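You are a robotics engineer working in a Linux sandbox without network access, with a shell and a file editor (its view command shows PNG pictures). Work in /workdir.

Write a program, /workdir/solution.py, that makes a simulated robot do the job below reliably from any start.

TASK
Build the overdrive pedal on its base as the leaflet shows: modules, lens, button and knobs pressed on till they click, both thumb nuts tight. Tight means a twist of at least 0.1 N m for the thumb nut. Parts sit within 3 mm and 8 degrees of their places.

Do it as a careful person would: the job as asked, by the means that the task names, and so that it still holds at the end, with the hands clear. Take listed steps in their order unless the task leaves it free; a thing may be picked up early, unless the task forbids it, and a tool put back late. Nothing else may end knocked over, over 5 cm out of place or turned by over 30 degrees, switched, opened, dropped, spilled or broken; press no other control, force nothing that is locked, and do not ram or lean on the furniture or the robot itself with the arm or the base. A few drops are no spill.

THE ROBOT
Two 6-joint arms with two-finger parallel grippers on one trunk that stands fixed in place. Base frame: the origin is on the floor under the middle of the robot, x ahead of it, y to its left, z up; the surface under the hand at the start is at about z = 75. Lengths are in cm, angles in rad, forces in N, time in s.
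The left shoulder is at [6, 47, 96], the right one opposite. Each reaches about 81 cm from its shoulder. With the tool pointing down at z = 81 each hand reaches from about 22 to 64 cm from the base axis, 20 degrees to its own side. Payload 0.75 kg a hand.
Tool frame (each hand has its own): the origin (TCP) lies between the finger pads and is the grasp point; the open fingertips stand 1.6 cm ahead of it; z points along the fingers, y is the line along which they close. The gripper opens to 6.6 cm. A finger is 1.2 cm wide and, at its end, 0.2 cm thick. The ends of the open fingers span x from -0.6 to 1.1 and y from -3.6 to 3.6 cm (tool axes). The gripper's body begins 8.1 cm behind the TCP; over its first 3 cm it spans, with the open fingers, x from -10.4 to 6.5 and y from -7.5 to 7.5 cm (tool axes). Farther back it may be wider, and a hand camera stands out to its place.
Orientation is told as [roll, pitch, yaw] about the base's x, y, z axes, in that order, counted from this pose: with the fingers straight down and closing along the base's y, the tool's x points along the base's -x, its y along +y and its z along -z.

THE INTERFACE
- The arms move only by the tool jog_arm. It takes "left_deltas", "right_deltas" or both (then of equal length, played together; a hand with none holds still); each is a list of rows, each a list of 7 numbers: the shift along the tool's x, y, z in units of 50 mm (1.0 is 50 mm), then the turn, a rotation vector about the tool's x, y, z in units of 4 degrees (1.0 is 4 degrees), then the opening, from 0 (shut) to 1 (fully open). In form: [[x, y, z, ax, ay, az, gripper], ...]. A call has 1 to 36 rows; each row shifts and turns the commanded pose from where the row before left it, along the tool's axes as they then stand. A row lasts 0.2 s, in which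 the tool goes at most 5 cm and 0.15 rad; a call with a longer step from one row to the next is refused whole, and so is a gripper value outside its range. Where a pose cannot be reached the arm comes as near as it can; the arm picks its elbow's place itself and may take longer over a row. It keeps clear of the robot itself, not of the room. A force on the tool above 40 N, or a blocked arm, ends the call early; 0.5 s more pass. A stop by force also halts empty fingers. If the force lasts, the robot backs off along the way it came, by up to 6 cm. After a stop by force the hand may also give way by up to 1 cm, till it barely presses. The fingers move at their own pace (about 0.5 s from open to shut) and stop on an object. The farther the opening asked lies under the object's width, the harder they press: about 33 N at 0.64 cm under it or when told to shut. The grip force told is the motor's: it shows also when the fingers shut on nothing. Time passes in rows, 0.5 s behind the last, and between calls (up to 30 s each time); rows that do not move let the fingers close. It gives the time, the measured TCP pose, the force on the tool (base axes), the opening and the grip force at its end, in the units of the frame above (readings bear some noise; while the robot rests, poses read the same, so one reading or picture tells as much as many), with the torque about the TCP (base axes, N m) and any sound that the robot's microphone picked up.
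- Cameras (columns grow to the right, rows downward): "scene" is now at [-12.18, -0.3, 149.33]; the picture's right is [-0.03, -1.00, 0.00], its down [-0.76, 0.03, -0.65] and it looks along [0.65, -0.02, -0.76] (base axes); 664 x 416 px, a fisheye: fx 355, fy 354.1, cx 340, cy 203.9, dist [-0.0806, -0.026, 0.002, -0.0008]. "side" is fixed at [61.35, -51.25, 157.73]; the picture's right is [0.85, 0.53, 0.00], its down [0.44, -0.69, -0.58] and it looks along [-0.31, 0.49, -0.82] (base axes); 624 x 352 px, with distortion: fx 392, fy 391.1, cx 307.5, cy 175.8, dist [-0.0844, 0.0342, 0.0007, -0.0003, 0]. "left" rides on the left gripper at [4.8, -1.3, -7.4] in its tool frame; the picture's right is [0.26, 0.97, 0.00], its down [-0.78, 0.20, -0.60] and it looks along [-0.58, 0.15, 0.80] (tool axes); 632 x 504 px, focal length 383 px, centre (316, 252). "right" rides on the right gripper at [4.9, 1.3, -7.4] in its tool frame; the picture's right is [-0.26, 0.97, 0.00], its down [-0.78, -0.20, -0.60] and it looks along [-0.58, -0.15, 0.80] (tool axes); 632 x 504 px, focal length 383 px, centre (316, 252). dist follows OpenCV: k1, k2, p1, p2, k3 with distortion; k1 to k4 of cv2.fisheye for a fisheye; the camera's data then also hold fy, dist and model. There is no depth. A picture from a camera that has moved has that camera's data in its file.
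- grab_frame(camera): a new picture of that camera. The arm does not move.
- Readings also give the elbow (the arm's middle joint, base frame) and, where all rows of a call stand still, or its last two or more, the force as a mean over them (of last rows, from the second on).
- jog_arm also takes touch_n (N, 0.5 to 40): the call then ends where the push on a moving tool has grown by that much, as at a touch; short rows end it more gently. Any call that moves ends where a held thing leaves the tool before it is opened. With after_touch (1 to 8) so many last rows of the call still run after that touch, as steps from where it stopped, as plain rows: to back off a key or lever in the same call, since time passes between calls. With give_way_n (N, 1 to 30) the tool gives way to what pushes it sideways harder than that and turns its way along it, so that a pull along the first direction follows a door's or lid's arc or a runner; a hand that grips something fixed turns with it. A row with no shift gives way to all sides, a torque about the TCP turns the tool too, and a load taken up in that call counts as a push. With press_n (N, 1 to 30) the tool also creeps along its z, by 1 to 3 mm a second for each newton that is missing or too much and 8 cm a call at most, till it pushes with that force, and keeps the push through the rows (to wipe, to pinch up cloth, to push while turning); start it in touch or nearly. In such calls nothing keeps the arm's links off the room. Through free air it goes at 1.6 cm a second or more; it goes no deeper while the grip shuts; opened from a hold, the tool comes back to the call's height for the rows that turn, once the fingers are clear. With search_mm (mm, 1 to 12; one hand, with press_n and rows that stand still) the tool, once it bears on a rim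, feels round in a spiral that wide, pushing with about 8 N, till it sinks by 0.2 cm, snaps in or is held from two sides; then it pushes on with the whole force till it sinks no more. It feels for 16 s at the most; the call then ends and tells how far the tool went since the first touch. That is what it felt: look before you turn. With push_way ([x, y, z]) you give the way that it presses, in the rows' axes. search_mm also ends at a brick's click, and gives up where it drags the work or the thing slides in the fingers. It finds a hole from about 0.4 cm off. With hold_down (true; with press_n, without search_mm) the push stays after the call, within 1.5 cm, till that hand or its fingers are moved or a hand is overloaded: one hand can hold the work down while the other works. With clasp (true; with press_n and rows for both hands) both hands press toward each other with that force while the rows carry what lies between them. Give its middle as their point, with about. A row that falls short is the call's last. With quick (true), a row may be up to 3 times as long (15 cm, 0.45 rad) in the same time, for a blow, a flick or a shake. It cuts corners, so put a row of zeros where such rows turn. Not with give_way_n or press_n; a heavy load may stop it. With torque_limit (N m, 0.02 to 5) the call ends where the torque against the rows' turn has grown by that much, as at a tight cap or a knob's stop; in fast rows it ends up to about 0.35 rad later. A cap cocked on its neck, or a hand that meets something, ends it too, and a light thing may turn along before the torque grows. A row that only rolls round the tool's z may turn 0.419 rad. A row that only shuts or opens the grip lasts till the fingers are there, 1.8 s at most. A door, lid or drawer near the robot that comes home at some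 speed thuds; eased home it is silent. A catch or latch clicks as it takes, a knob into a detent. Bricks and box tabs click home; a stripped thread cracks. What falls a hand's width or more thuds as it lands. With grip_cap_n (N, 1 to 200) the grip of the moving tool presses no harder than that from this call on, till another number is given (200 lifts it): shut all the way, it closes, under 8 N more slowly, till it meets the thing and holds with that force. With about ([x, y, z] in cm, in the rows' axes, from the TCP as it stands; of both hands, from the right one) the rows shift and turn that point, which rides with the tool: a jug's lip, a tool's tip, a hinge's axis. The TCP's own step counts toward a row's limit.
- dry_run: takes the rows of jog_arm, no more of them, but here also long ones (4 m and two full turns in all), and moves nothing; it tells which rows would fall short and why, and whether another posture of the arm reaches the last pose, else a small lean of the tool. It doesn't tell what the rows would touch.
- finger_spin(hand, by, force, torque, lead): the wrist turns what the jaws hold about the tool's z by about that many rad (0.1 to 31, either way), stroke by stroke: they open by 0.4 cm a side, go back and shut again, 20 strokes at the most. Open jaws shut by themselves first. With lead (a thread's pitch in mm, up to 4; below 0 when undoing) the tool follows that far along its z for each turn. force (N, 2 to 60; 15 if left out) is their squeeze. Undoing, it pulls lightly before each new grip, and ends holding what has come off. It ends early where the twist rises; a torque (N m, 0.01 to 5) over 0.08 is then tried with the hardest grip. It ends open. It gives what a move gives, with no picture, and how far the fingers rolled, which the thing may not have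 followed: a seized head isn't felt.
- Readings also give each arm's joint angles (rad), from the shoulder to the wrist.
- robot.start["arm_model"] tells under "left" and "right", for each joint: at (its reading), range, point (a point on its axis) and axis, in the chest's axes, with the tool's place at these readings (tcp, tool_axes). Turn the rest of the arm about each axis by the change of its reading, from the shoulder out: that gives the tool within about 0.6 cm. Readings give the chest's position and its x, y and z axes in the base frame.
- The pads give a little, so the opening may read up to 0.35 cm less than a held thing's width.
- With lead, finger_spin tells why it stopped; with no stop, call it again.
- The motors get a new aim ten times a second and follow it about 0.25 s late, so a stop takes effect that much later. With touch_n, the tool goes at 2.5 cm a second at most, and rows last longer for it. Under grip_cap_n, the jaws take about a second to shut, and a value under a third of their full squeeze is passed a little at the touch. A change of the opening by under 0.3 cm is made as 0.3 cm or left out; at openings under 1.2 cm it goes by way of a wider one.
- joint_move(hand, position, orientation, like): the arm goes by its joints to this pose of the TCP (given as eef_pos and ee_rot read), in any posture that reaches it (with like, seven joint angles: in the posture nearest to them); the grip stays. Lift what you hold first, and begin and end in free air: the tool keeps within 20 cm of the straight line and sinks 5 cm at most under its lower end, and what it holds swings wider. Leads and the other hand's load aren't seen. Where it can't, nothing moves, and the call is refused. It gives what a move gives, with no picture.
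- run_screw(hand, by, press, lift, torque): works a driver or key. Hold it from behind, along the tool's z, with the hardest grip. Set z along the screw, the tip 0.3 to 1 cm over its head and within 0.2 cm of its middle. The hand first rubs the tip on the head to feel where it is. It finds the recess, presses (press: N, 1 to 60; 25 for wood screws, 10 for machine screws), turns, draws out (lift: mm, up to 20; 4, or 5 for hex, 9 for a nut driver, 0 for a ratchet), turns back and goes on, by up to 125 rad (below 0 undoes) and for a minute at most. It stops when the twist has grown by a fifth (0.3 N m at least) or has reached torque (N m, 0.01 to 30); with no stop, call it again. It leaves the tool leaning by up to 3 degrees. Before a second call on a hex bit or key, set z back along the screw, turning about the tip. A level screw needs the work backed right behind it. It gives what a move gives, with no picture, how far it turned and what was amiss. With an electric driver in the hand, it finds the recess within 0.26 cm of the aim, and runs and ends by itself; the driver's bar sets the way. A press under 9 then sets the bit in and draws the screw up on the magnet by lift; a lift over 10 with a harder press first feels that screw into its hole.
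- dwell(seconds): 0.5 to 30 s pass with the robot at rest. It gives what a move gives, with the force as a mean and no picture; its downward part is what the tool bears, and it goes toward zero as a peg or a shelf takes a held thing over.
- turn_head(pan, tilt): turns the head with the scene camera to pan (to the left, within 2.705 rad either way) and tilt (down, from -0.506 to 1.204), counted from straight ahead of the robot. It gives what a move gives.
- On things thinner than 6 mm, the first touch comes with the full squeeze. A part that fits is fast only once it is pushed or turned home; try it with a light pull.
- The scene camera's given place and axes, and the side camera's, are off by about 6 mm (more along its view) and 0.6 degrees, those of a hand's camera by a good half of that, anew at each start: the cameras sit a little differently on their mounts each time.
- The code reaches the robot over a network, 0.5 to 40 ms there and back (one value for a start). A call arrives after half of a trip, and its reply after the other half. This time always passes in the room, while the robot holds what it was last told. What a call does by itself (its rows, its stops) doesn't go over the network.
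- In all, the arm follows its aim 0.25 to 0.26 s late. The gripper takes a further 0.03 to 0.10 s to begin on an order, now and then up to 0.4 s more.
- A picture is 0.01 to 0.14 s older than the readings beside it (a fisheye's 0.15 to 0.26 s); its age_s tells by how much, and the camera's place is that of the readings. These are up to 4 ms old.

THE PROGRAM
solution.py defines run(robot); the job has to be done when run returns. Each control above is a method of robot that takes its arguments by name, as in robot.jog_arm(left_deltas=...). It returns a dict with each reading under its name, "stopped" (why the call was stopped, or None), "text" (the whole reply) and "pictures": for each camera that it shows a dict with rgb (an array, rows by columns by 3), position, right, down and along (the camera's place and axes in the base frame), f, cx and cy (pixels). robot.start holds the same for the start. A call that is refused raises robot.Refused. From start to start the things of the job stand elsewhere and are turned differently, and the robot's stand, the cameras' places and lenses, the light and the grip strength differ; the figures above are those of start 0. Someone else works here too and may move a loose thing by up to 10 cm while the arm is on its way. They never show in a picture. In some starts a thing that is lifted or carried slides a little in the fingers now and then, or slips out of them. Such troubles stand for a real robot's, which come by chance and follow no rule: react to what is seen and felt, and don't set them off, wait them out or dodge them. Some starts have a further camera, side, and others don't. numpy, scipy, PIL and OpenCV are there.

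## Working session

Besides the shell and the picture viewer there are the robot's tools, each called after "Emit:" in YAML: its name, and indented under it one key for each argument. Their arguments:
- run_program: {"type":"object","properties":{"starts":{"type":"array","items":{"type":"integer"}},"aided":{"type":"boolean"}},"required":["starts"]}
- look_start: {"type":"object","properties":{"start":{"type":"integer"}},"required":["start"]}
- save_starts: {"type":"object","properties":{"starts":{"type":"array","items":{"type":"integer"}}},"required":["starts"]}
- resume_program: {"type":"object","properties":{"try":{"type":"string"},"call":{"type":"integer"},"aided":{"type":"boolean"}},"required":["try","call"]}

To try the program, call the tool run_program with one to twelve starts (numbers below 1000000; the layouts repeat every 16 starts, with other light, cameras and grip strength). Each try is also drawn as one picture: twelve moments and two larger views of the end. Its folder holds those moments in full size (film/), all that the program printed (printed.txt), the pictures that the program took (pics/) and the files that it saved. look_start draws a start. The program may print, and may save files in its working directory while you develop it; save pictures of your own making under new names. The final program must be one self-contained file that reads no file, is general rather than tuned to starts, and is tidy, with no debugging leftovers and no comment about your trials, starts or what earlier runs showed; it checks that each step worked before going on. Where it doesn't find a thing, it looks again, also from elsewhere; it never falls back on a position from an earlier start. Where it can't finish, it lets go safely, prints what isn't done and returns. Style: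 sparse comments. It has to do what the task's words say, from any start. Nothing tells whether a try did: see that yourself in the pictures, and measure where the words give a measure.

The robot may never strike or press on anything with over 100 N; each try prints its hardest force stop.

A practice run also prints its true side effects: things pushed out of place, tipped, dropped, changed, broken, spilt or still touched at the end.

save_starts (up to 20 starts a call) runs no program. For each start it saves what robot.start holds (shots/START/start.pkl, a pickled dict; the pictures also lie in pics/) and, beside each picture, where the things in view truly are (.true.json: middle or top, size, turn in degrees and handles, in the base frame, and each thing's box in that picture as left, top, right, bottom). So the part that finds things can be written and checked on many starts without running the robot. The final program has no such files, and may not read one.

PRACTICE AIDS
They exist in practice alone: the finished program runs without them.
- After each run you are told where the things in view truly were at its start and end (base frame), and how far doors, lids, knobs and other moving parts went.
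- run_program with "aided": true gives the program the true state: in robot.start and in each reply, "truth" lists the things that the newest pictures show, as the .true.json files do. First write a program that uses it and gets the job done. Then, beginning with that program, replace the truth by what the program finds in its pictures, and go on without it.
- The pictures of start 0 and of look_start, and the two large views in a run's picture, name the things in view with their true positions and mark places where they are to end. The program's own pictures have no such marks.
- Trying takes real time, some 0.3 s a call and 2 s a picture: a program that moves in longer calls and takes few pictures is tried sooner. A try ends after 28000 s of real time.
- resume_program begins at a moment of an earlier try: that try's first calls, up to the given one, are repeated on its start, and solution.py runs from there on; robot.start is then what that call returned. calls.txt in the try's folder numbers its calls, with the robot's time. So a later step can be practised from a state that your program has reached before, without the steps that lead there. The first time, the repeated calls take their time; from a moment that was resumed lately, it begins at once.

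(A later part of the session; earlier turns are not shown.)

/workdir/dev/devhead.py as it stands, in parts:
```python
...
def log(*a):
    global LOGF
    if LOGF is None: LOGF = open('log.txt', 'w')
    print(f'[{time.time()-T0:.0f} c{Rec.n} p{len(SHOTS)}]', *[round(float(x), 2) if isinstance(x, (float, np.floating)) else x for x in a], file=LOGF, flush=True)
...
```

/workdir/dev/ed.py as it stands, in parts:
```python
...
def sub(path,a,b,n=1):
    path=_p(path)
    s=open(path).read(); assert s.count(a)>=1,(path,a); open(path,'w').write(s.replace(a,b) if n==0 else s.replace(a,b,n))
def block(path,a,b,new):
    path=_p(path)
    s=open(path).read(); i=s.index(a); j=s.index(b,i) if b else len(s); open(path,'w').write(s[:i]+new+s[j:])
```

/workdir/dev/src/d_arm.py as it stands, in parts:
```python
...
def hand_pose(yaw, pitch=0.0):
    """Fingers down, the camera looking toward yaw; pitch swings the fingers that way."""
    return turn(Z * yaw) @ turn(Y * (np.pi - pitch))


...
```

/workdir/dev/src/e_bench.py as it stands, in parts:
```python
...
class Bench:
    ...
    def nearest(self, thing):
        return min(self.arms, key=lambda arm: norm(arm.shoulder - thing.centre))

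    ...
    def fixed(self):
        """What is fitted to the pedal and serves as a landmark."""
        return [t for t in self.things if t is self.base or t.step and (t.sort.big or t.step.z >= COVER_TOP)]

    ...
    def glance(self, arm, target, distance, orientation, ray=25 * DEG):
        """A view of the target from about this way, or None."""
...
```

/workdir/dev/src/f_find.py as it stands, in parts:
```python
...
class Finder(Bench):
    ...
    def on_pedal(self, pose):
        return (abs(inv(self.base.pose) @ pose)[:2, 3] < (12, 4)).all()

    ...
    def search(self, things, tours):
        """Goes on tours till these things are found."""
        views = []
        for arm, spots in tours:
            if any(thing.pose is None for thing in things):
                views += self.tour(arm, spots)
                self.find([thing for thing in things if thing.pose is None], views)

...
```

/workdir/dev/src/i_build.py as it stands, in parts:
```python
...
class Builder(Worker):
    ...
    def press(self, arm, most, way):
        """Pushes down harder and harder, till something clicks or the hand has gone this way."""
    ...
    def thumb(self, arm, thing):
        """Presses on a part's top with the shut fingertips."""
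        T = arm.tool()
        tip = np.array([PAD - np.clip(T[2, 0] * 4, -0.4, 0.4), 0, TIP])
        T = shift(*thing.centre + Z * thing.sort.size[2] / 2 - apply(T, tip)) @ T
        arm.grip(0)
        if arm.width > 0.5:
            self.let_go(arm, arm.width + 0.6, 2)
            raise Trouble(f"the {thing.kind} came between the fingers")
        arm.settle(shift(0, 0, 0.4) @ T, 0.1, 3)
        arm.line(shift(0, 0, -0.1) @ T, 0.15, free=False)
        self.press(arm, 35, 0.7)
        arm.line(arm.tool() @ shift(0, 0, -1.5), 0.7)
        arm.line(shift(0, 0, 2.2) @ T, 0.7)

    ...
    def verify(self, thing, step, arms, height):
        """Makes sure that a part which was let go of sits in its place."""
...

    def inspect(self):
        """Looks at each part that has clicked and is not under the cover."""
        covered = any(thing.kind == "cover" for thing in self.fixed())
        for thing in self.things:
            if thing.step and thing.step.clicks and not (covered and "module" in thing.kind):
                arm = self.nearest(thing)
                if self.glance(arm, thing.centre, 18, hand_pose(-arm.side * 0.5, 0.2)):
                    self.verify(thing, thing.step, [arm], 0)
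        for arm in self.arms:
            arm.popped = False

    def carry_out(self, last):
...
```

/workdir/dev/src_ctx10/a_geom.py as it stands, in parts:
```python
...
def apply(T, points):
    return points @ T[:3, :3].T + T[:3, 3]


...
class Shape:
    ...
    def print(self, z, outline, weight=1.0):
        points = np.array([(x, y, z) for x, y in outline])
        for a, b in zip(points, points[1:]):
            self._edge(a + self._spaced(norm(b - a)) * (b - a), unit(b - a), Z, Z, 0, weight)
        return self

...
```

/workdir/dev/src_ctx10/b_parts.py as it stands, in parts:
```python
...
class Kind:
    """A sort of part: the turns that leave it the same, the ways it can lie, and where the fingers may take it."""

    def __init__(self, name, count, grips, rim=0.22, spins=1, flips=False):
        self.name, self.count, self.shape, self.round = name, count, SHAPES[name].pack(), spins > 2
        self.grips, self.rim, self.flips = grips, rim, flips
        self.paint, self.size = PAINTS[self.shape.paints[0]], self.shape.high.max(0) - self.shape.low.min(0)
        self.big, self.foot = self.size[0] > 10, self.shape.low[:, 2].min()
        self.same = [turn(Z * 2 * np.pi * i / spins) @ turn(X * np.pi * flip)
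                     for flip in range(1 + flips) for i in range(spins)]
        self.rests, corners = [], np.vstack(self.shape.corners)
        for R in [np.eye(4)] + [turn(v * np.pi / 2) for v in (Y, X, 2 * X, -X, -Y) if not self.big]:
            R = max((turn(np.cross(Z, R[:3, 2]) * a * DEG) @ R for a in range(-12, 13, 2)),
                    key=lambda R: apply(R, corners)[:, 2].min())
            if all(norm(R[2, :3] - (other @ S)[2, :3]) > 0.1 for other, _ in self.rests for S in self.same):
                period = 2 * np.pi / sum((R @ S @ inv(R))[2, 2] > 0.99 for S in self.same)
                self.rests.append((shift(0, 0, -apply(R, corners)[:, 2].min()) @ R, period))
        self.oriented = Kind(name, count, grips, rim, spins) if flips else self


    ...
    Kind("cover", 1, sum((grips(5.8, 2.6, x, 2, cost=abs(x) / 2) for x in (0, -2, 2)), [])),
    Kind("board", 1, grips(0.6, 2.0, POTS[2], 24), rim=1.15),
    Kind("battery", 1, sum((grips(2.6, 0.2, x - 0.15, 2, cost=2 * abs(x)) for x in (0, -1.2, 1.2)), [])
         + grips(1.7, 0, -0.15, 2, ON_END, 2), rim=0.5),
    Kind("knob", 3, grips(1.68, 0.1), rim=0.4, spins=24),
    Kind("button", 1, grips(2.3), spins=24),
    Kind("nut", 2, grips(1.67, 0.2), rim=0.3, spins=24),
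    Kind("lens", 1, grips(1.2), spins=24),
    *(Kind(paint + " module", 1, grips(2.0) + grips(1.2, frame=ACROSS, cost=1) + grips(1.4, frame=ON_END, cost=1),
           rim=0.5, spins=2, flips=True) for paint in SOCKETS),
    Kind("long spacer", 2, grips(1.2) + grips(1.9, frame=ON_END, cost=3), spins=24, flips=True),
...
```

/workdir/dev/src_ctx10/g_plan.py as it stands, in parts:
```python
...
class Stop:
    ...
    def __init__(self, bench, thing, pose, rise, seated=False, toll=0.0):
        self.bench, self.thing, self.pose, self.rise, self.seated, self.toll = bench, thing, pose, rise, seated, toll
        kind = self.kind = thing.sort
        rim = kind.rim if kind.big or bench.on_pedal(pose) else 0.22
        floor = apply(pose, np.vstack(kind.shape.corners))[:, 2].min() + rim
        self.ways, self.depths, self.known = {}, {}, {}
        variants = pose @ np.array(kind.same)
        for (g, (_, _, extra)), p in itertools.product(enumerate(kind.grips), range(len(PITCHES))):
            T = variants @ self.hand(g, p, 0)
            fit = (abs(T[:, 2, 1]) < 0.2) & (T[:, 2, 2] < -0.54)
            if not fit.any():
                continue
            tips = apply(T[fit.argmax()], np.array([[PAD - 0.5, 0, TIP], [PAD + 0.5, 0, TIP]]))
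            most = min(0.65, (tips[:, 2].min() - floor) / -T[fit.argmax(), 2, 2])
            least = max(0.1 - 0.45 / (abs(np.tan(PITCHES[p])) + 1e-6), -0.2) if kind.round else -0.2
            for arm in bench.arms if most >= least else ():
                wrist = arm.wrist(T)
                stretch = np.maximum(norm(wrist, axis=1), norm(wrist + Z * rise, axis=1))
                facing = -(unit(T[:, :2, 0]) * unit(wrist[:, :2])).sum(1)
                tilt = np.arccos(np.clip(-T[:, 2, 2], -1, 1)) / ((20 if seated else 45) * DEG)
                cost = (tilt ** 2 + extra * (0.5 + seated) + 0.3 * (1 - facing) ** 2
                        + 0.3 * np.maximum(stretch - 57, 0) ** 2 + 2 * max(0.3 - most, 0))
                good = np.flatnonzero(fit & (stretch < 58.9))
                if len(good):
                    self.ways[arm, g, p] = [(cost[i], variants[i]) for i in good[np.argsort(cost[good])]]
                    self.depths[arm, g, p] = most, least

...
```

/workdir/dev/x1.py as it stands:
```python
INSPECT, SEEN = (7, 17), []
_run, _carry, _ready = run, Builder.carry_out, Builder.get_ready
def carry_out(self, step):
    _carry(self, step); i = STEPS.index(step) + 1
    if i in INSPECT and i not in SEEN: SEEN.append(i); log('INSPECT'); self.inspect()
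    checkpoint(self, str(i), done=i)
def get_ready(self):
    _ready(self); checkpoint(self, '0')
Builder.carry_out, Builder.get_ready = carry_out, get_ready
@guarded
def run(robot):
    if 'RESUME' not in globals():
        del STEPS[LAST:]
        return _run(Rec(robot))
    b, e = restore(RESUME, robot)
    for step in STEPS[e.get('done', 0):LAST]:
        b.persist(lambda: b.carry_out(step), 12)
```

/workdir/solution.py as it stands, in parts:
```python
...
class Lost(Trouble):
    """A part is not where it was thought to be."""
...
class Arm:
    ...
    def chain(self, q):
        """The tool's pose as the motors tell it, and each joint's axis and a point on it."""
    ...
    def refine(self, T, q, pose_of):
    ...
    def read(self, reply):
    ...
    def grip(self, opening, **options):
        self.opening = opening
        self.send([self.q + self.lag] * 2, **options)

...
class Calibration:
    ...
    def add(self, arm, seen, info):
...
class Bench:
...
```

```bash
cd /workdir; cat > /tmp/t.py <<'E'
import re,glob,numpy as np,collections
for run in ('040','041','042','043'):
    D=collections.defaultdict(list)
    for f in glob.glob(f'/workdir/runs/{run}_*/log.txt'):
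        kind=None;st=None
        for l in open(f):
            m=re.search(r'\] move (.*?) (left|right) \w+ \S+ \(.*?st ([\d.]+) ->',l)
            if m: kind=m.group(1);st=float(m.group(3))
            m=re.search(r'gripped (\S+) (\S+) \S+ \[(.*?)\]',l)
            if m:
                v=np.array(m.group(3).split(),float);D['knob' if kind=='knob' else 'other'].append((st,float(m.group(1))-float(m.group(2)),*v[:3]))
    for k,v in D.items():
        v=np.array(v)
        for name,s in (('<55',v[:,0]<55),('>=55',v[:,0]>=55)):
            w=v[s];print(run,k,name,len(w),'miss',(w[:,1]>0.2).sum(),'rms',np.sqrt((w[:,2:]**2).mean(0)).round(2),'mean z',w[:,4].mean().round(2),'z>2:',(w[:,4]>2).sum(),'z<-2:',(w[:,4]<-2).sum())
E
python /tmp/t.py
```

```text
040 other <55 182 miss 0 rms [0.58 0.63 0.71] mean z -0.08 z>2: 1 z<-2: 1
040 other >=55 52 miss 0 rms [0.78 0.73 1.18] mean z 0.09 z>2: 4 z<-2: 1
040 knob <55 27 miss 0 rms [0.59 0.53 0.75] mean z -0.31 z>2: 0 z<-2: 1
040 knob >=55 10 miss 1 rms [1.43 1.05 1.25] mean z -0.44 z>2: 0 z<-2: 1
041 other <55 211 miss 1 rms [0.95 1.12 1.59] mean z -0.2 z>2: 0 z<-2: 2
041 other >=55 68 miss 0 rms [0.94 0.8  1.11] mean z -0.11 z>2: 4 z<-2: 5
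041 knob <55 31 miss 0 rms [0.68 0.83 1.  ] mean z -0.55 z>2: 0 z<-2: 2
041 knob >=55 12 miss 0 rms [0.74 0.66 1.88] mean z -0.9 z>2: 1 z<-2: 3
042 other <55 209 miss 0 rms [0.6  0.62 0.79] mean z -0.09 z>2: 0 z<-2: 5
042 other >=55 72 miss 0 rms [0.76 0.69 1.15] mean z 0.22 z>2: 5 z<-2: 2
042 knob <55 22 miss 0 rms [0.84 0.69 0.95] mean z -0.41 z>2: 0 z<-2: 1
042 knob >=55 26 miss 2 rms [1.05 1.02 2.06] mean z -0.6 z>2: 2 z<-2: 5
043 other <55 200 miss 3 rms [0.54 0.62 1.23] mean z -0.23 z>2: 0 z<-2: 3
043 other >=55 60 miss 0 rms [0.58 0.52 0.89] mean z 0.16 z>2: 1 z<-2: 0
043 knob <55 26 miss 3 rms [0.81 0.67 0.9 ] mean z -0.1 z>2: 0 z<-2: 1
043 knob >=55 15 miss 2 rms [0.73 0.57 1.06] mean z -0.27 z>2: 0 z<-2: 1
```

```bash
cd /workdir/dev; grep -n "rim" src/*.py | grep -v "trim\|trace" ; cat > /tmp/e.py <<'E'
from ed import *
sub('/workdir/dev/x1.py','INSPECT, SEEN = (7, 17), []','INSPECT, SEEN = (), []')
sub('b_parts.py','''    def __init__(self, name, count, grips, rim=0.22, spins=1, flips=False):
''','''    def __init__(self, name, count, grips, rims=(0.22, 0.22), spins=1, flips=False):
''')
sub('b_parts.py','''        self.grips, self.rim, self.flips = grips, rim, flips
''','''        self.grips, self.flips = grips, flips
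        self.rims = rims        # how far the fingertips stay above its underside, on the bench and on the pedal
''')
sub('b_parts.py','Kind(name, count, grips, rim, spins)','Kind(name, count, grips, rims, spins)')
sub('b_parts.py','rim=1.15','rims=(1.15, 1.15)')
sub('b_parts.py','ON_END, 2), rim=0.5)','ON_END, 2), rims=(0.22, 0.5))')
sub('b_parts.py','rim=0.4, spins','rims=(0.47, 0.42), spins')
sub('b_parts.py','rim=0.3, spins','rims=(0.22, 0.3), spins')
sub('b_parts.py','rim=0.5, spins','rims=(0.22, 0.5), spins')
sub('g_plan.py','''        rim = kind.rim if kind.big or bench.on_pedal(pose) else 0.22
        floor = apply(pose, np.vstack(kind.shape.corners))[:, 2].min() + rim
''','''        floor = apply(pose, np.vstack(kind.shape.corners))[:, 2].min() + kind.rims[int(bench.on_pedal(pose))]
''')
block('i_build.py','    def inspect(self):','    def carry_out','''    def inspect(self):
        """Looks at the button, the lens and the knobs, as far as they are on."""
        for thing in self.fixed():
            if thing.step and thing.step.clicks:
                arm = self.nearest(thing)
                if self.glance(arm, thing.centre, 20, hand_pose(-arm.side * 0.5, 0.2)):
                    self.verify(thing, thing.step, [arm], 0)
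        for arm in self.arms:
            arm.popped = False

''')
E
PYTHONPATH=. python /tmp/e.py; grep -n "rim" src/*.py | grep -v "trim\|trace"; cd ..; dev/S 043 | cut -c1-420
```

```text
src/a_geom.py:180:        rim = (f1 > 0.01) != (f2 > 0.01)
src/a_geom.py:184:        out = np.where(rim[:, None], across, middle)
src/a_geom.py:187:        weight = E[:, 13] * (np.maximum(f1, f2) > 0.01) * np.where(rim, 1, sharp)
src/a_geom.py:188:        parts = [(P, along, out * rim[:, None], weight, E[:, 14])]
src/b_parts.py:126:    def __init__(self, name, count, grips, rim=0.22, spins=1, flips=False):
src/b_parts.py:128:        self.grips, self.rim, self.flips = grips, rim, flips
src/b_parts.py:140:        self.oriented = Kind(name, count, grips, rim, spins) if flips else self
src/b_parts.py:151:    Kind("board", 1, grips(0.6, 2.0, POTS[2], 24), rim=1.15),
src/b_parts.py:153:         + grips(1.7, 0, -0.15, 2, ON_END, 2), rim=0.5),
src/b_parts.py:154:    Kind("knob", 3, grips(1.68, 0.1), rim=0.4, spins=24),
src/b_parts.py:156:    Kind("nut", 2, grips(1.67, 0.2), rim=0.3, spins=24),
src/b_parts.py:159:           rim=0.5, spins=2, flips=True) for paint in SOCKETS),
src/c_vision.py:232:        self.rim = abs(outward) > 1e-9
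src/c_vision.py:249:        for paint in np.unique(self.paint[self.rim]):
src/c_vision.py:251:                rows = self.rim & (self.paint == paint)
src/g_plan.py:14:        rim = kind.rim if kind.big or bench.on_pedal(pose) else 0.22
src/g_plan.py:15:        floor = apply(pose, np.vstack(kind.shape.corners))[:, 2].min() + rim
src/a_geom.py:180:        rim = (f1 > 0.01) != (f2 > 0.01)
src/a_geom.py:184:        out = np.where(rim[:, None], across, middle)
src/a_geom.py:187:        weight = E[:, 13] * (np.maximum(f1, f2) > 0.01) * np.where(rim, 1, sharp)
src/a_geom.py:188:        parts = [(P, along, out * rim[:, None], weight, E[:, 14])]
src/b_parts.py:126:    def __init__(self, name, count, grips, rims=(0.22, 0.22), spins=1, flips=False):
src/b_parts.py:129:        self.rims = rims        # how far the fingertips stay above its underside, on the bench and on the pedal
src/b_parts.py:141:        self.oriented = Kind(name, count, grips, rims, spins) if flips else self
src/b_parts.py:152:    Kind("board", 1, grips(0.6, 2.0, POTS[2], 24), rims=(1.15, 1.15)),
src/b_parts.py:154:         + grips(1.7, 0, -0.15, 2, ON_END, 2), rims=(0.22, 0.5)),
src/b_parts.py:155:    Kind("knob", 3, grips(1.68, 0.1), rims=(0.47, 0.42), spins=24),
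src/b_parts.py:157:    Kind("nut", 2, grips(1.67, 0.2), rims=(0.22, 0.3), spins=24),
src/b_parts.py:160:           rims=(0.22, 0.5), spins=2, flips=True) for paint in SOCKETS),
src/c_vision.py:232:        self.rim = abs(outward) > 1e-9
src/c_vision.py:249:        for paint in np.unique(self.paint[self.rim]):
src/c_vision.py:251:                rows = self.rim & (self.paint == paint)
src/g_plan.py:14:        floor = apply(pose, np.vstack(kind.shape.corners))[:, 2].min() + kind.rims[int(bench.on_pedal(pose))]
== 043_start73
0: p0; 1: lf p1 ease7; 2: lf p3 ease5; 3: rs lf p1; 4: lf p2; 5: ls lf p1; 6: rs lf p1; 7: rs lf p1; 8: lf p3; 9: lf p3; 10: lf p1; 11: lf p2 str10; 12: rf p1 str10; 13: rf p1 reg1; 14: rs lf p2; 15: lf p5; 16: lf p4; 17: rs lf p2 reg1; 
  END [2758  
== 043_start80
0: p0; 1: lf p2; 2: lf p2 ease5; 3: rf p1; 4: lf p2; 5: rs ls lf ls ls lf p2 reg1 |the red module did not click ; 6: rs lf p1; 7: rs lf p1; 8: lf p1 ease2; 9: lf p2; 10: lf p1; 11: rs lf p1 str10; 12: rf p1 str10; 13: rf p3; 14: rf p2; 15: rf p1; 16: rf p4; 17: rf p2; 
  END [2853  
== 043_start81
0: p0; 1: lf p2 ease11; 2: lf p2 ease9; 3: rf p1; 4: rf p2 ease7; 5: rs lf p1; 6: rs lf p1 reg1; 
  END [2760  rs rf rs rs rf lf ls  |the blue module did not click  |the red module went missing  |the red module did not click  H:pop / stoppe |the red module went missing  H:thud |a red module was not found  |a red module was not found  |a red module was not found  |a red module was not found  |a red module was not found  |a red module was not found  |a red module was not found  |a red module was not found 
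== 043_start82
0: p0; 1: lf p1 reg1; 2: ls rf p1 reg5 ease7; 3: rf p1; 4: rf p1 ease3; 5: rs lf rs rs lf p3 reg3 |the red module did not click ; 6: rs lf rs rs lf p2 |the yellow module did not click ; 7: rf p1 v0.45/0.85; 8: lf lf p1 ease3 |the short spacer went missing ; 9: ls rf p1; 10: lf p1; 11: rf p2 str10; 12: rf p1 str10; 13: rf p2; 14: rf p2; 15: rf p2; 16: rf p1; 17: rf p3; 
  END [3016  
== 043_start83
0: p0; 1: lf p1; 2: lf p1 reg1; 3: rf p1; 4: lf p1 ease3; 5: rs ls lf p1 reg1; 6: rs lf p1; 7: rf p1; 8: lf p1 ease3; 9: ls rf p1 ease4; 10: lf p1; 11: rf p1 str10; 12: rf p1 str10; 13: rf p3; 14: rf p2; 15: rf p2; 16: rf p3; 17: rf p2; 
  END [2603  
== 043_start84
0: p0; 1: lf p1; 2: lf p2; 3: rf p1; 4: lf p1; 5: rs ls lf p1; 6: rs ls lf ls ls lf p2 |the yellow module did not click ; 7: rs rf p1; 8: lf p1; 9: lf p1 reg1; 10: lf p1; 11: rs lf p3 str10; 12: rf p1 str17; 13: rf p2; 14: rf p2; 15: rs rs rs lf p1 reg1 |the knob was not caught  |the knob was not caught ; 16: rf p1; 17: rf p2; 
  END [3342  
== 043_start85
0: p0; 1: lf p1 ease5; 2: lf p1 ease6; 3: rf p1 v0.77/2.02; 4: lf p2; 5: rs lf ls ls lf p3 |the red module did not click ; 6: rs lf p1; 7: rs rf p1; 8: lf p1 ease2; 9: ls rf rf p2 reg1 |the short spacer went missing ; 10: lf p1; 11: rf p3 str10; 12: rf p1 str10; 13: rf p2; 14: rf p3 reg1; 15: rf p3; 16: rf p3; 17: rf p3 v0.91/2.66; 
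  END [2950  
== 043_start86
0: p0; 1: lf p1; 2: lf p2; 3: rs lf p1; 4: lf p1 ease4; 5: rs ls lf p1; 6: rs lf ls ls lf p2 |the yellow module did not click ; 7: rs ls lf ls ls lf p3 |the blue module did not click ; 8: ls lf p1 v0.95/2.5; 9: lf p2 ease4; 10: lf p1; 11: rs lf p1 str10; 12: rf p1 str20; 13: rf p3; 14: rs lf p1; 15: rs lf p2; 16: rs rs rs lf p1 |the knob was not caught  |the knob was not caught ; 17: rf p1; 
  END [3451  
== 043_start87
0: p0; 1: lf p1; 2: lf p1 reg1; 3: rs lf p1; 4: lf p1; 5: rs lf p1; 6: ls lf p1; 7: ls lf ls rs lf p2 |the blue module did not click ; 8: lf p1 v0.83/2.17; 9: lf p1; 10: lf p1; 11: lf p1 ease3 str10; 12: rf p1 str10; 13: rf p1; 14: lf p1 reg2; 15: lf p2; 16: lf p3; 17: rs rs lf p2 reg1 |the knob went missing ; 
  END [2818  
== 043_start88
0: p0; 1: lf p3 ease5; 2: lf p2; 3: rf p1; 4: rf p1; 5: rs lf rs rs lf p2 |the red module did not click ; 6: rs rs lf p1; 
  END [2801  rs rf rs rs rf lf rs rs ls rf rf rs ls ls ls ls  |the blue module did not click  |the red module went missing  |the red module did not click  H:thud |the red module was not caught  |the red module went missing  H:pop |the red module did not go in  |the red module did not click  |the red module went missing  |the red module was not caught  |the red module was not caught  |the red module went missing  |the
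== 043_start89
0: p0; 1: lf p1; 2: lf p2; 3: rs lf p1; 4: lf p1; 5: ls lf p1; 6: rs lf p1; 7: rs lf p1 reg1; 8: lf p2 v0.84/2.01; 9: lf p1; 10: lf p1; 11: lf p1 str10; 12: rf p1 str10; 13: rf p1; 14: rs lf p1; 15: lf p2; 16: lf p2; 17: rs rs lf p3 |the knob was not caught ; 
  END [2615  
== 043_start90
0: p0; 1: lf p1; 2: rf p3; 3: rf p1; 4: rf p2 ease6; 5: rs lf rs rs lf p2 |the red module did not click ; 6: rs lf p1; 7: rs rf rs rs rf p2 v0.39/1.41 v0.93/3.51 |the blue module did not click ; 8: lf p1; 9: lf p1 reg1; 10: lf p1; 11: rf p2 str10; 12: rf p1 str10; 13: rf p2 reg1; 14: rf rf p1 |the lens went missing ; 15: rf p1; 16: rf p1; 17: rf p3; 
  END [3041  
```

```bash
cd /workdir; W=190 dev/L 042_start67 | sed -n '/CHECKPOINT 6 /,/CHECKPOINT 7 /p' | grep "push\|pressed\|down\|TUCK\|TROUBLE\|move \|heard" | cut -c1-175; for r in 82 85 87 90; do W=200 dev/L 043_start$r | grep -B3 -A1 "went missing" | grep -v " locate \|^--" | cut -c1-200; done
```

```text
[1290 c480 p162] move blue module right final 3.1 (54.2,-15.4) yaw 3 pitch 8 st 55.3 -> (43.0,-2.7) yaw 0 pitch 7 st 56.2 w 1.2 open 2.4 hold [ 0.36 -0. 1.48] ('T', [53.8, -16
[1349 c507 p173] TUCK [-0.07 -1.68 -3.65 -0.03 -0.17 0.11] ('T', [42.6, -3.2, 79.3], -90.0, 0) [-2.6 -2.4 1. ]
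[1352 c509 p175] down [ 0.49 -1.04 0.22 0.09 -0.36 0.17] ('T', [42.6, -3.2, 79.3], -90.0, 0) [-2.6 -2.4 1. ]
[1357 c510 p175] push 7.78 [ 0.05 0.05 -0.1 0.03 0. -0.05] [-0.7 -0.8 8.6] False False
[1362 c511 p175] push 15.56 [ 0.71 0.21 -0.19 0.28 0.05 -0.17] [-0.9 -1.1 20. ] False False
[1367 c512 p175] push 19.6 [ 0.66 0.42 -0.25 0.37 0.07 -0.24] [-0.2 -0.6 24.4] False False
[1372 c513 p175] push 22.51 [ 1.14 0.31 -0.32 0.57 0.27 -0.5 ] [-1.3 -4.2 26.7] False False
[1377 c516 p177] pressed [ 0.53 -0.31 1.18 0.53 -0.29 -0.33] ('T', [42.8, -3.2, 79.4], -90.0, 1) [ 0. -0.3 0. ]
[1381 c518 p177] TROUBLE the blue module did not click 
[1387 c518 p177] move blue module left stage 14.21 (42.8,-1.4) yaw 90 pitch -38 st 51.5 -> (34.1,19.0) yaw -0 pitch 52 st 31.1 w 2.0 open 3.2 hold [0.36 0. 1.75] ('T', [42.7, 
[1433 c538 p181] set down [ 0.53 1.75 -1.24 0.08 0.07 0.37]
[1437 c540 p181] move blue module left stage 6.32 (36.6,18.8) yaw -0 pitch -45 st 53.0 -> (35.3,-3.6) yaw -90 pitch 45 st 46.9 w 2.0 open 3.2 hold [0.36 0. 1.58] ('T', [35.2, 
[1470 c554 p185] set down [ 0.31 1.1 -1.18 0.18 0.01 -0.04]
[1473 c556 p185] move blue module right final 0.53 (35.2,-4.5) yaw 90 pitch 7 st 49.6 -> (42.8,-2.6) yaw 90 pitch 7 st 55.9 w 2.0 open 3.2 hold [0.36 0. 1.48] ('T', [35.2, -5.
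[1527 c582 p196] TUCK [-0.34 -0. -2.51 0.28 -0.21 -0.06] ('T', [42.6, -3.2, 79.2], -90.0, 180) [-3.2 -4.6 3.9]
[1530 c584 p198] down [-0.32 0.04 0.59 0.26 -0.19 -0.09] ('T', [42.6, -3.2, 79.2], -90.0, 180) [-3.2 -4.6 3.9]
[1535 c585 p198] push 7.78 [ 0.35 0.25 -0.01 0.14 -0.11 -0.02] [ 0.8 1.3 12.7] False False
[1539 c586 p198] push 15.56 [ 0.21 -0.02 -0.32 0.1 -0.07 -0.02] [ 0.3 0.4 19.7] False False
[1543 c587 p198] push 19.75 [ 0.4 0.12 -0.29 0.19 -0.11 -0.02] [-1.1 -0.2 23.8] False False
[1547 c588 p198] push 22.97 [ 0.9 0.33 0.16 0.26 -0.36 -0.03] [ 0.6 0.1 31.7] False False
[1552 c591 p200] pressed [-0.26 0.04 0.66 1.01 -0.32 -0.08] ('T', [42.7, -3.2, 79.2], -90.0, 180) [-0.8 0.1 3.4]
[1565 c598 p200] push 9.72 [-0.37 -0.34 -0.56 -0.13 0.15 0.02] [-2.3 -2. 9.9] False False
[1569 c599 p200] push 19.44 [ 0.33 -0.22 -0.6 -0.09 -0.02 0.02] [-0.1 0.1 24.3] False False
[1573 c600 p200] push 24.86 [ 0.2 -0.42 -0.61 -0.13 0.02 0.02] [-1.6 -0.8 29.4] False False
[1578 c601 p200] push 29.08 [ 0.2 -0.47 -0.61 -0.13 -0.01 0.02] [-1.1 -2. 34.5] False False
[1583 c603 p200] TROUBLE the blue module did not click 
[1589 c603 p200] move blue module left stage 14.21 (42.8,-1.4) yaw 90 pitch -38 st 51.5 -> (34.1,19.0) yaw -0 pitch 52 st 31.1 w 2.0 open 3.2 hold [0.36 0. 1.75] ('T', [42.7, 
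[1634 c622 p204] set down [ 0.05 0.8 -0.76 -0.03 0.1 0.18]
[1638 c624 p204] move blue module left stage 6.32 (36.7,18.9) yaw -0 pitch -45 st 53.0 -> (35.3,-3.6) yaw -90 pitch 45 st 46.9 w 2.0 open 3.2 hold [0.36 0. 1.58] ('T', [35.3, 
[1674 c640 p208] set down [-1. 1.29 -2.18 0.54 -0.07 -0.33]
[1677 c642 p208] move blue module right final 0.53 (35.4,-4.5) yaw 90 pitch 7 st 49.6 -> (42.8,-2.6) yaw 90 pitch 7 st 55.9 w 2.0 open 3.2 hold [0.36 0. 1.48] ('T', [35.3, -5.
[1728 c665 p219] TUCK [-0.27 0.12 -1.5 0.52 -0.22 -0.05] ('T', [42.7, -3.3, 79.3], -90.0, 0) [-3.1 -3.3 4.1]
[1732 c667 p221] down [-0.23 0.32 1.06 -5.75 -0.32 -0.12] ('T', [42.7, -3.2, 79.3], -90.0, 0) [-3.1 -3.3 4.1]
[1739 c668 p221] push 7.78 [ 0.18 0.11 -0.68 0.09 -0.15 -0.03] [ 1.2 0.5 11.4] False False
[1743 c669 p221] push 15.56 [ 0.8 -0.11 -0.4 0.11 -0.14 -0.08] [-1.8 -1.7 17.9] False False
[1748 c670 p221] push 20.73 [ 1.23 -0.11 -0.31 0.12 -0.24 -0.07] [-1.9 -1.4 23.1] False False
[1752 c671 p221] < jog_arm {} None heard: snap
[1752 c671 p221] push 24.46 [ 1.25 -0.54 -1.21 -0.05 -0.27 -0.05] [-2.1 -0.5 28.9] False True
[1776 c599 p211] CHECKPOINT 7 call 599
[1777 c599 p211] move short spacer left final 0.02 (41.5,15.6) yaw -47 pitch 0 st 47.4 -> (47.6,8.9) yaw -75 pitch 0 st 56.5 w 1.2 open 2.4 hold [0.36 0. 1.05] None
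[1783 c602 p212] sight short spacer 0.02 [-3.31 -4.96 0. 0. 0. -0. ] 0.05
[1783 c602 p212] TROUBLE the short spacer went missing 
[1802 c612 p217] move short spacer left final 0.02 (48.7,20.8) yaw -32 pitch -0 st 50.1 -> (47.5,8.9) yaw -75 pitch 0 st 56.5 w 1.2 open 2.4 hold [0.36 0. 1.05] ('T', [48.5, 21.1, 76.7], -47.0, 0)
[1654 c566 p204] gripped 1.08 1.2 32.5 [ 0.57 0.76 2.29 0.4 -0.21 0.08]
[1658 c568 p205] gauge short spacer 0.83 26.49 [ 0.1 0.01 0.07 -0.03 0.06 0. ] width 1.08
[1660 c569 p205] < jog_arm {} stopped in row 5 (right hand): the held thing left the tool; the commanded pose is now the measured one stopped in row 5 (right hand): the held thing left the tool; the
[1660 c569 p205] TROUBLE the short spacer went missing 
[1686 c582 p210] move short spacer right final 0.18 (34.9,4.6) yaw 48 pitch 7 st 56.6 -> (42.4,-8.7) yaw 61 pitch 8 st 50.5 w 1.2 open 2.4 hold [0.36 0. 1.11] ('T', [35.4, 3.9, 76.7], 23.0, 180)
[2699 c924 p302] CHECKPOINT 16 call 924
[2700 c924 p302] move knob right stage 3.0 (48.4,-11.5) yaw 45 pitch 0 st 55.2 -> (36.7,0.3) yaw 60 pitch 0 st 56.4 w 1.68 open 2.9 hold [0.36 0. 1.07] ('T', [42.6, 18.1, 81.4], -48.0, 0)
[2704 c927 p303] sight knob 0.1 [ 2.67 4.79 0.01 -0.01 0.01 0. ] 0.15
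[2704 c927 p303] TROUBLE the knob went missing 
[2719 c937 p308] move knob right stage 3.0 (49.8,-19.1) yaw 31 pitch -0 st 52.0 -> (36.7,0.3) yaw 60 pitch 0 st 56.4 w 1.68 open 2.9 hold [0.36 0. 1.07] ('T', [48.9, -19.2, 76.8], -81.0, 0)
[2761 c895 p295] CHECKPOINT 13 call 895
[2762 c895 p295] move lens right final 0.13 (45.6,-20.7) yaw 30 pitch -0 st 47.6 -> (42.9,-3.6) yaw 89 pitch 0 st 57.3 w 1.2 open 2.4 hold [0.36 0. 1.3 ] ('T', [46.3, -28.7, 76.4], 67.0, 0)
[2768 c898 p296] sight lens 0.02 [-2.78 4.62 0. -0. 0. 0. ] 0.15
[2768 c898 p296] TROUBLE the lens went missing 
[2779 c908 p301] move lens right final 0.13 (46.6,-29.1) yaw 30 pitch 0 st 44.4 -> (42.9,-3.5) yaw 89 pitch 0 st 57.3 w 1.2 open 2.4 hold [0.36 0. 1.3 ] ('T', [46.3, -28.7, 76.4], 67.0, 0)
```

```bash
cd /workdir; cat > /tmp/t.py <<'E'
import re,glob,numpy as np,collections
D=collections.defaultdict(list)
for f in sorted(glob.glob('/workdir/runs/04[0-3]_*/log.txt')):
    kind=None;prev=0;th=False
    for l in open(f):
        m=re.search(r'\] move (.*?) (left|right) ',l)
        if m: kind=m.group(1).split()[-1];prev=0;th=False
        m=re.search(r'push (\S+) \[(.*?)\] \[(.*?)\] (\w+) (\w+)',l)
        if m:
            fz=float(m.group(3).split()[2])
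            if m.group(1)=='9.72': th=True
            if m.group(5)=='True': D[kind].append((round(prev),round(fz),round(float(m.group(1))),'T' if th else '',f.split('/')[-2][-2:]))
            prev=max(prev,fz)
for k,v in D.items():
    v.sort(reverse=True);print(k,len(v),'thumbs',sum(x[3]=='T' for x in v),v[:9],'median',np.median([x[1] for x in v]))
E
python /tmp/t.py
```

```text
module 134 thumbs 5 [(30, 33, 28, 'T', '54'), (28, 30, 24, '', '25'), (27, 30, 25, 'T', '66'), (27, 29, 26, 'T', '70'), (27, 28, 25, 'T', '38'), (26, 31, 24, 'T', '46'), (26, 27, 23, '', '80'), (25, 30, 23, '', '46'), (25, 29, 24, '', '70')] median 23.0
button 44 thumbs 4 [(28, 26, 26, 'T', '73'), (26, 31, 24, 'T', '73'), (25, 32, 27, 'T', '59'), (24, 23, 19, 'T', '90'), (23, 26, 24, '', '61'), (23, 26, 23, '', '70'), (23, 24, 24, '', '79'), (23, 23, 24, '', '38'), (23, 22, 24, '', '77')] median 20.0
lens 42 thumbs 0 [(10, 18, 16, '', '82'), (10, 18, 16, '', '63'), (10, 18, 16, '', '52'), (10, 18, 16, '', '49'), (10, 17, 16, '', '59'), (9, 20, 16, '', '60'), (8, 20, 16, '', '53'), (8, 19, 16, '', '61'), (8, 18, 16, '', '25')] median 16.0
knob 132 thumbs 1 [(28, 29, 27, 'T', '44'), (26, 28, 23, '', '80'), (26, 27, 25, '', '89'), (25, 25, 24, '', '87'), (25, 25, 23, '', '59'), (24, 28, 24, '', '34'), (24, 25, 23, '', '54'), (23, 28, 30, '', '63'), (23, 28, 25, '', '52')] median 22.0
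```

```bash
cd /workdir; for f in runs/0{37,40,41,42,43}_*/log.txt; do grep -B1 "went missing" $f | grep -v "^--" | paste - - | awk -v f=${f:5:11} '{s=($0 ~ /held thing left/)?"SLIP":(($0 ~ /sight/)?"sight":"other"); n=split($0,a,"TROUBLE the "); print f, s, a[n]}'; done | sed 's/ went missing//' | awk '{k=$2" "$3" "$4; c[k]++; w[k]=w[k]" "$1} END {for (k in c) print c[k], k, w[k]}' | sort -k2
```

```text
2 SLIP battery   040_start25 041_start55
1 SLIP blue module  041_start61
1 SLIP button   042_start73
1 SLIP cover   037_start31
1 SLIP long spacer  041_start55
1 SLIP red module  040_start25
2 SLIP short spacer  042_start76 043_start85
2 SLIP yellow module  041_start61 042_start55
3 other red module  043_start81 043_start81 043_start88
4 sight battery   037_start37 040_start25 041_start63 042_start71
3 sight cover   040_start33 041_start55 041_start55
2 sight knob   037_start29 043_start87
1 sight lens   043_start90
2 sight long spacer  037_start25 040_start46
1 sight nut   041_start56
5 sight red module  040_start45 042_start70 043_start88 043_start88 043_start88
3 sight short spacer  037_start23 041_start49 043_start82
2 sight yellow module  040_start20 041_start54
```

```bash
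cd /workdir; grep -h -B3 -A2 "held thing left" runs/0{37,40,41,42}_*/log.txt runs/043_start85/log.txt | grep "gauge\|held thing\| move \|locate\|watcher" | sed 's/  */ /g' | cut -c1-150 | grep -v REGAUGE | head -50
```

```text
[1259 c535 p189] gauge cover 0.93 297.63 [ 0.06 -0.02 0.07 -0.05 -0.01 0.14] width 5.75
[1261 c536 p189] < jog_arm {} stopped in row 7 (left hand): the held thing left the tool; the commanded pose is now the measured one stopped in row 7 
[592 c186 p74] gauge battery 0.75 244.13 [ 0.22 -0.09 -0.35 -0.81 1.14 -0.18] width 2.48
[594 c187 p74] < jog_arm {} stopped in row 6 (right hand): the held thing left the tool; the commanded pose is now the measured one stopped in row 6 (
[894 c314 p122] gauge red module 0.86 39.94 [-0.55 -0.05 0.4 0.1 0.55 -0.13] width 1.89
[901 c315 p122] < jog_arm {} stopped in row 7 (left hand): the held thing left the tool; the commanded pose is now the measured one stopped in row 7 (
[585 c145 p61] gauge long spacer 0.58 44.76 [-0.92 0.23 -0.03 -0.04 -0.21 0. ] width 1.12
[585 c145 p61] gauge long spacer 0.58 44.74 [-0.81 0.24 1.53 -0.2 -0.33 0. ] width 1.12
[588 c146 p61] < jog_arm {} stopped in row 6 (left hand): the held thing left the tool; the commanded pose is now the measured one stopped in row 6 (l
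[766 c213 p84] gauge battery 0.77 223.8 [ 0.19 -0.02 -0.64 -0.2 0.33 -0.1 ] width 2.5
[770 c214 p84] < jog_arm {} stopped in row 9 (right hand): the held thing left the tool; the commanded pose is now the measured one stopped in row 9 (
[1561 c528 p179] gauge yellow module 0.81 35.5 [ 0.41 0.02 -1. -0.16 0.92 0.19] width 1.88
[1564 c529 p179] < jog_arm {} stopped in row 7 (left hand): the held thing left the tool; the commanded pose is now the measured one stopped in row 7 
[1953 c694 p227] gauge blue module 0.68 40.86 [-0.16 0.05 0.02 0.13 -0.7 -0.2 ] width 1.88
[1961 c695 p227] < jog_arm {} stopped in row 29 (left hand): the held thing left the tool; the commanded pose is now the measured one heard: thud / st
[1023 c350 p127] gauge yellow module 0.86 39.47 [-0.16 -0.01 -0.3 0.05 1.26 -0.04] width 1.88
[1026 c351 p127] < jog_arm {} stopped in row 6 (left hand): the held thing left the tool; the commanded pose is now the measured one stopped in row 6 
[2251 c769 p230] gauge button 0.77 65.88 [-1.73 -0.02 -1.01 -0.08 0.45 0.04] width 2.2
[2253 c770 p230] < jog_arm {} stopped in row 6 (right hand): the held thing left the tool; the commanded pose is now the measured one stopped in row 6
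[1391 c514 p169] gauge short spacer 0.81 49.1 [-0.63 0.26 0.89 -0.01 -0.8 -0.03] width 1.09
[1394 c515 p169] < jog_arm {} stopped in row 6 (left hand): the held thing left the tool; the commanded pose is now the measured one stopped in row 6 
[1658 c568 p205] gauge short spacer 0.83 26.49 [ 0.1 0.01 0.07 -0.03 0.06 0. ] width 1.08
[1660 c569 p205] < jog_arm {} stopped in row 5 (right hand): the held thing left the tool; the commanded pose is now the measured one stopped in row 5
```

```bash
cd /workdir/dev; cat > /tmp/e.py <<'E'
from ed import *
sub('i_build.py','self.press(arm, 35, 0.7)','self.press(arm, 37, 0.7)')
E
PYTHONPATH=. python /tmp/e.py; cp x1.py x7.py; cat >> x7.py <<'E'
import random, zlib
_play, _travel, DROPPED, RNG = Arm.play, Bench.travel, set(), random.Random()
CHANCE = dict(board=0.7, cover=0.5, nut=0.35, lens=0.5, knob=0.25, button=0.4, battery=0.2)
def travel(self, arm, T, opening=None):
    arm.drop_at = None
    if not DROPPED: DROPPED.add(0); RNG.seed(zlib.crc32(os.getcwd().encode()))
    if arm.held and id(arm.held) not in DROPPED:
        DROPPED.add(id(arm.held))
        if RNG.random() < CHANCE.get(arm.held.kind, 0.15): arm.drop_at = RNG.choice((5, 6, 6, 7, 7, 9, -1, -1))
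    try: return _travel(self, arm, T, opening)
    finally: arm.drop_at = None
def play(self, poses, aim, **o):
    k = getattr(self, 'drop_at', None)
    if k and self.held:
        k = RNG.randint(5, max(len(poses) - 3, 5)) if k < 0 else k
        if len(poses) > k:
            self.drop_at, thing = None, self.held
            _play(self, poses[:k], self.refine(poses[k - 1], self.aim, lambda q: self.chain(q)[0]))
            log('INJECT drop', thing.kind, k, len(poses), thing.centre)
            self.held = None; self.grip(min(self.width + 1.2, 6.6)); self.grip(0)
            raise Lost(thing)
    return _play(self, poses, aim, **o)
Arm.play, Bench.travel = play, travel
E
cd ..; dev/go.sh 17 "" "" dev/x7.py; python -c "import ast;ast.parse(open('solution.py').read())"; (time DX=1.2 python dev/t_lay.py 1 0 4 6) 2>&1 | tail -8 | cut -c1-250; dev/go.sh 17 "" "" dev/x7.py; tail -3 solution.py
```

```text
2375 solution.py
4 l l5r r5l l r4l r4l r4 l l5 l r3l~0/2.5 r~25/1.2 r r r3l r15r6l r 34s
6 l l r5l l r4l r4l r4l l9l l l r4l~0/2.5 r~40/1.1 r3 r4l r3l r3l r3l 35s

real	1m9.912s
user	1m8.914s
sys	0m0.258s
2375 solution.py
            raise Lost(thing)
    return _play(self, poses, aim, **o)
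Arm.play, Bench.travel = play, travel
```

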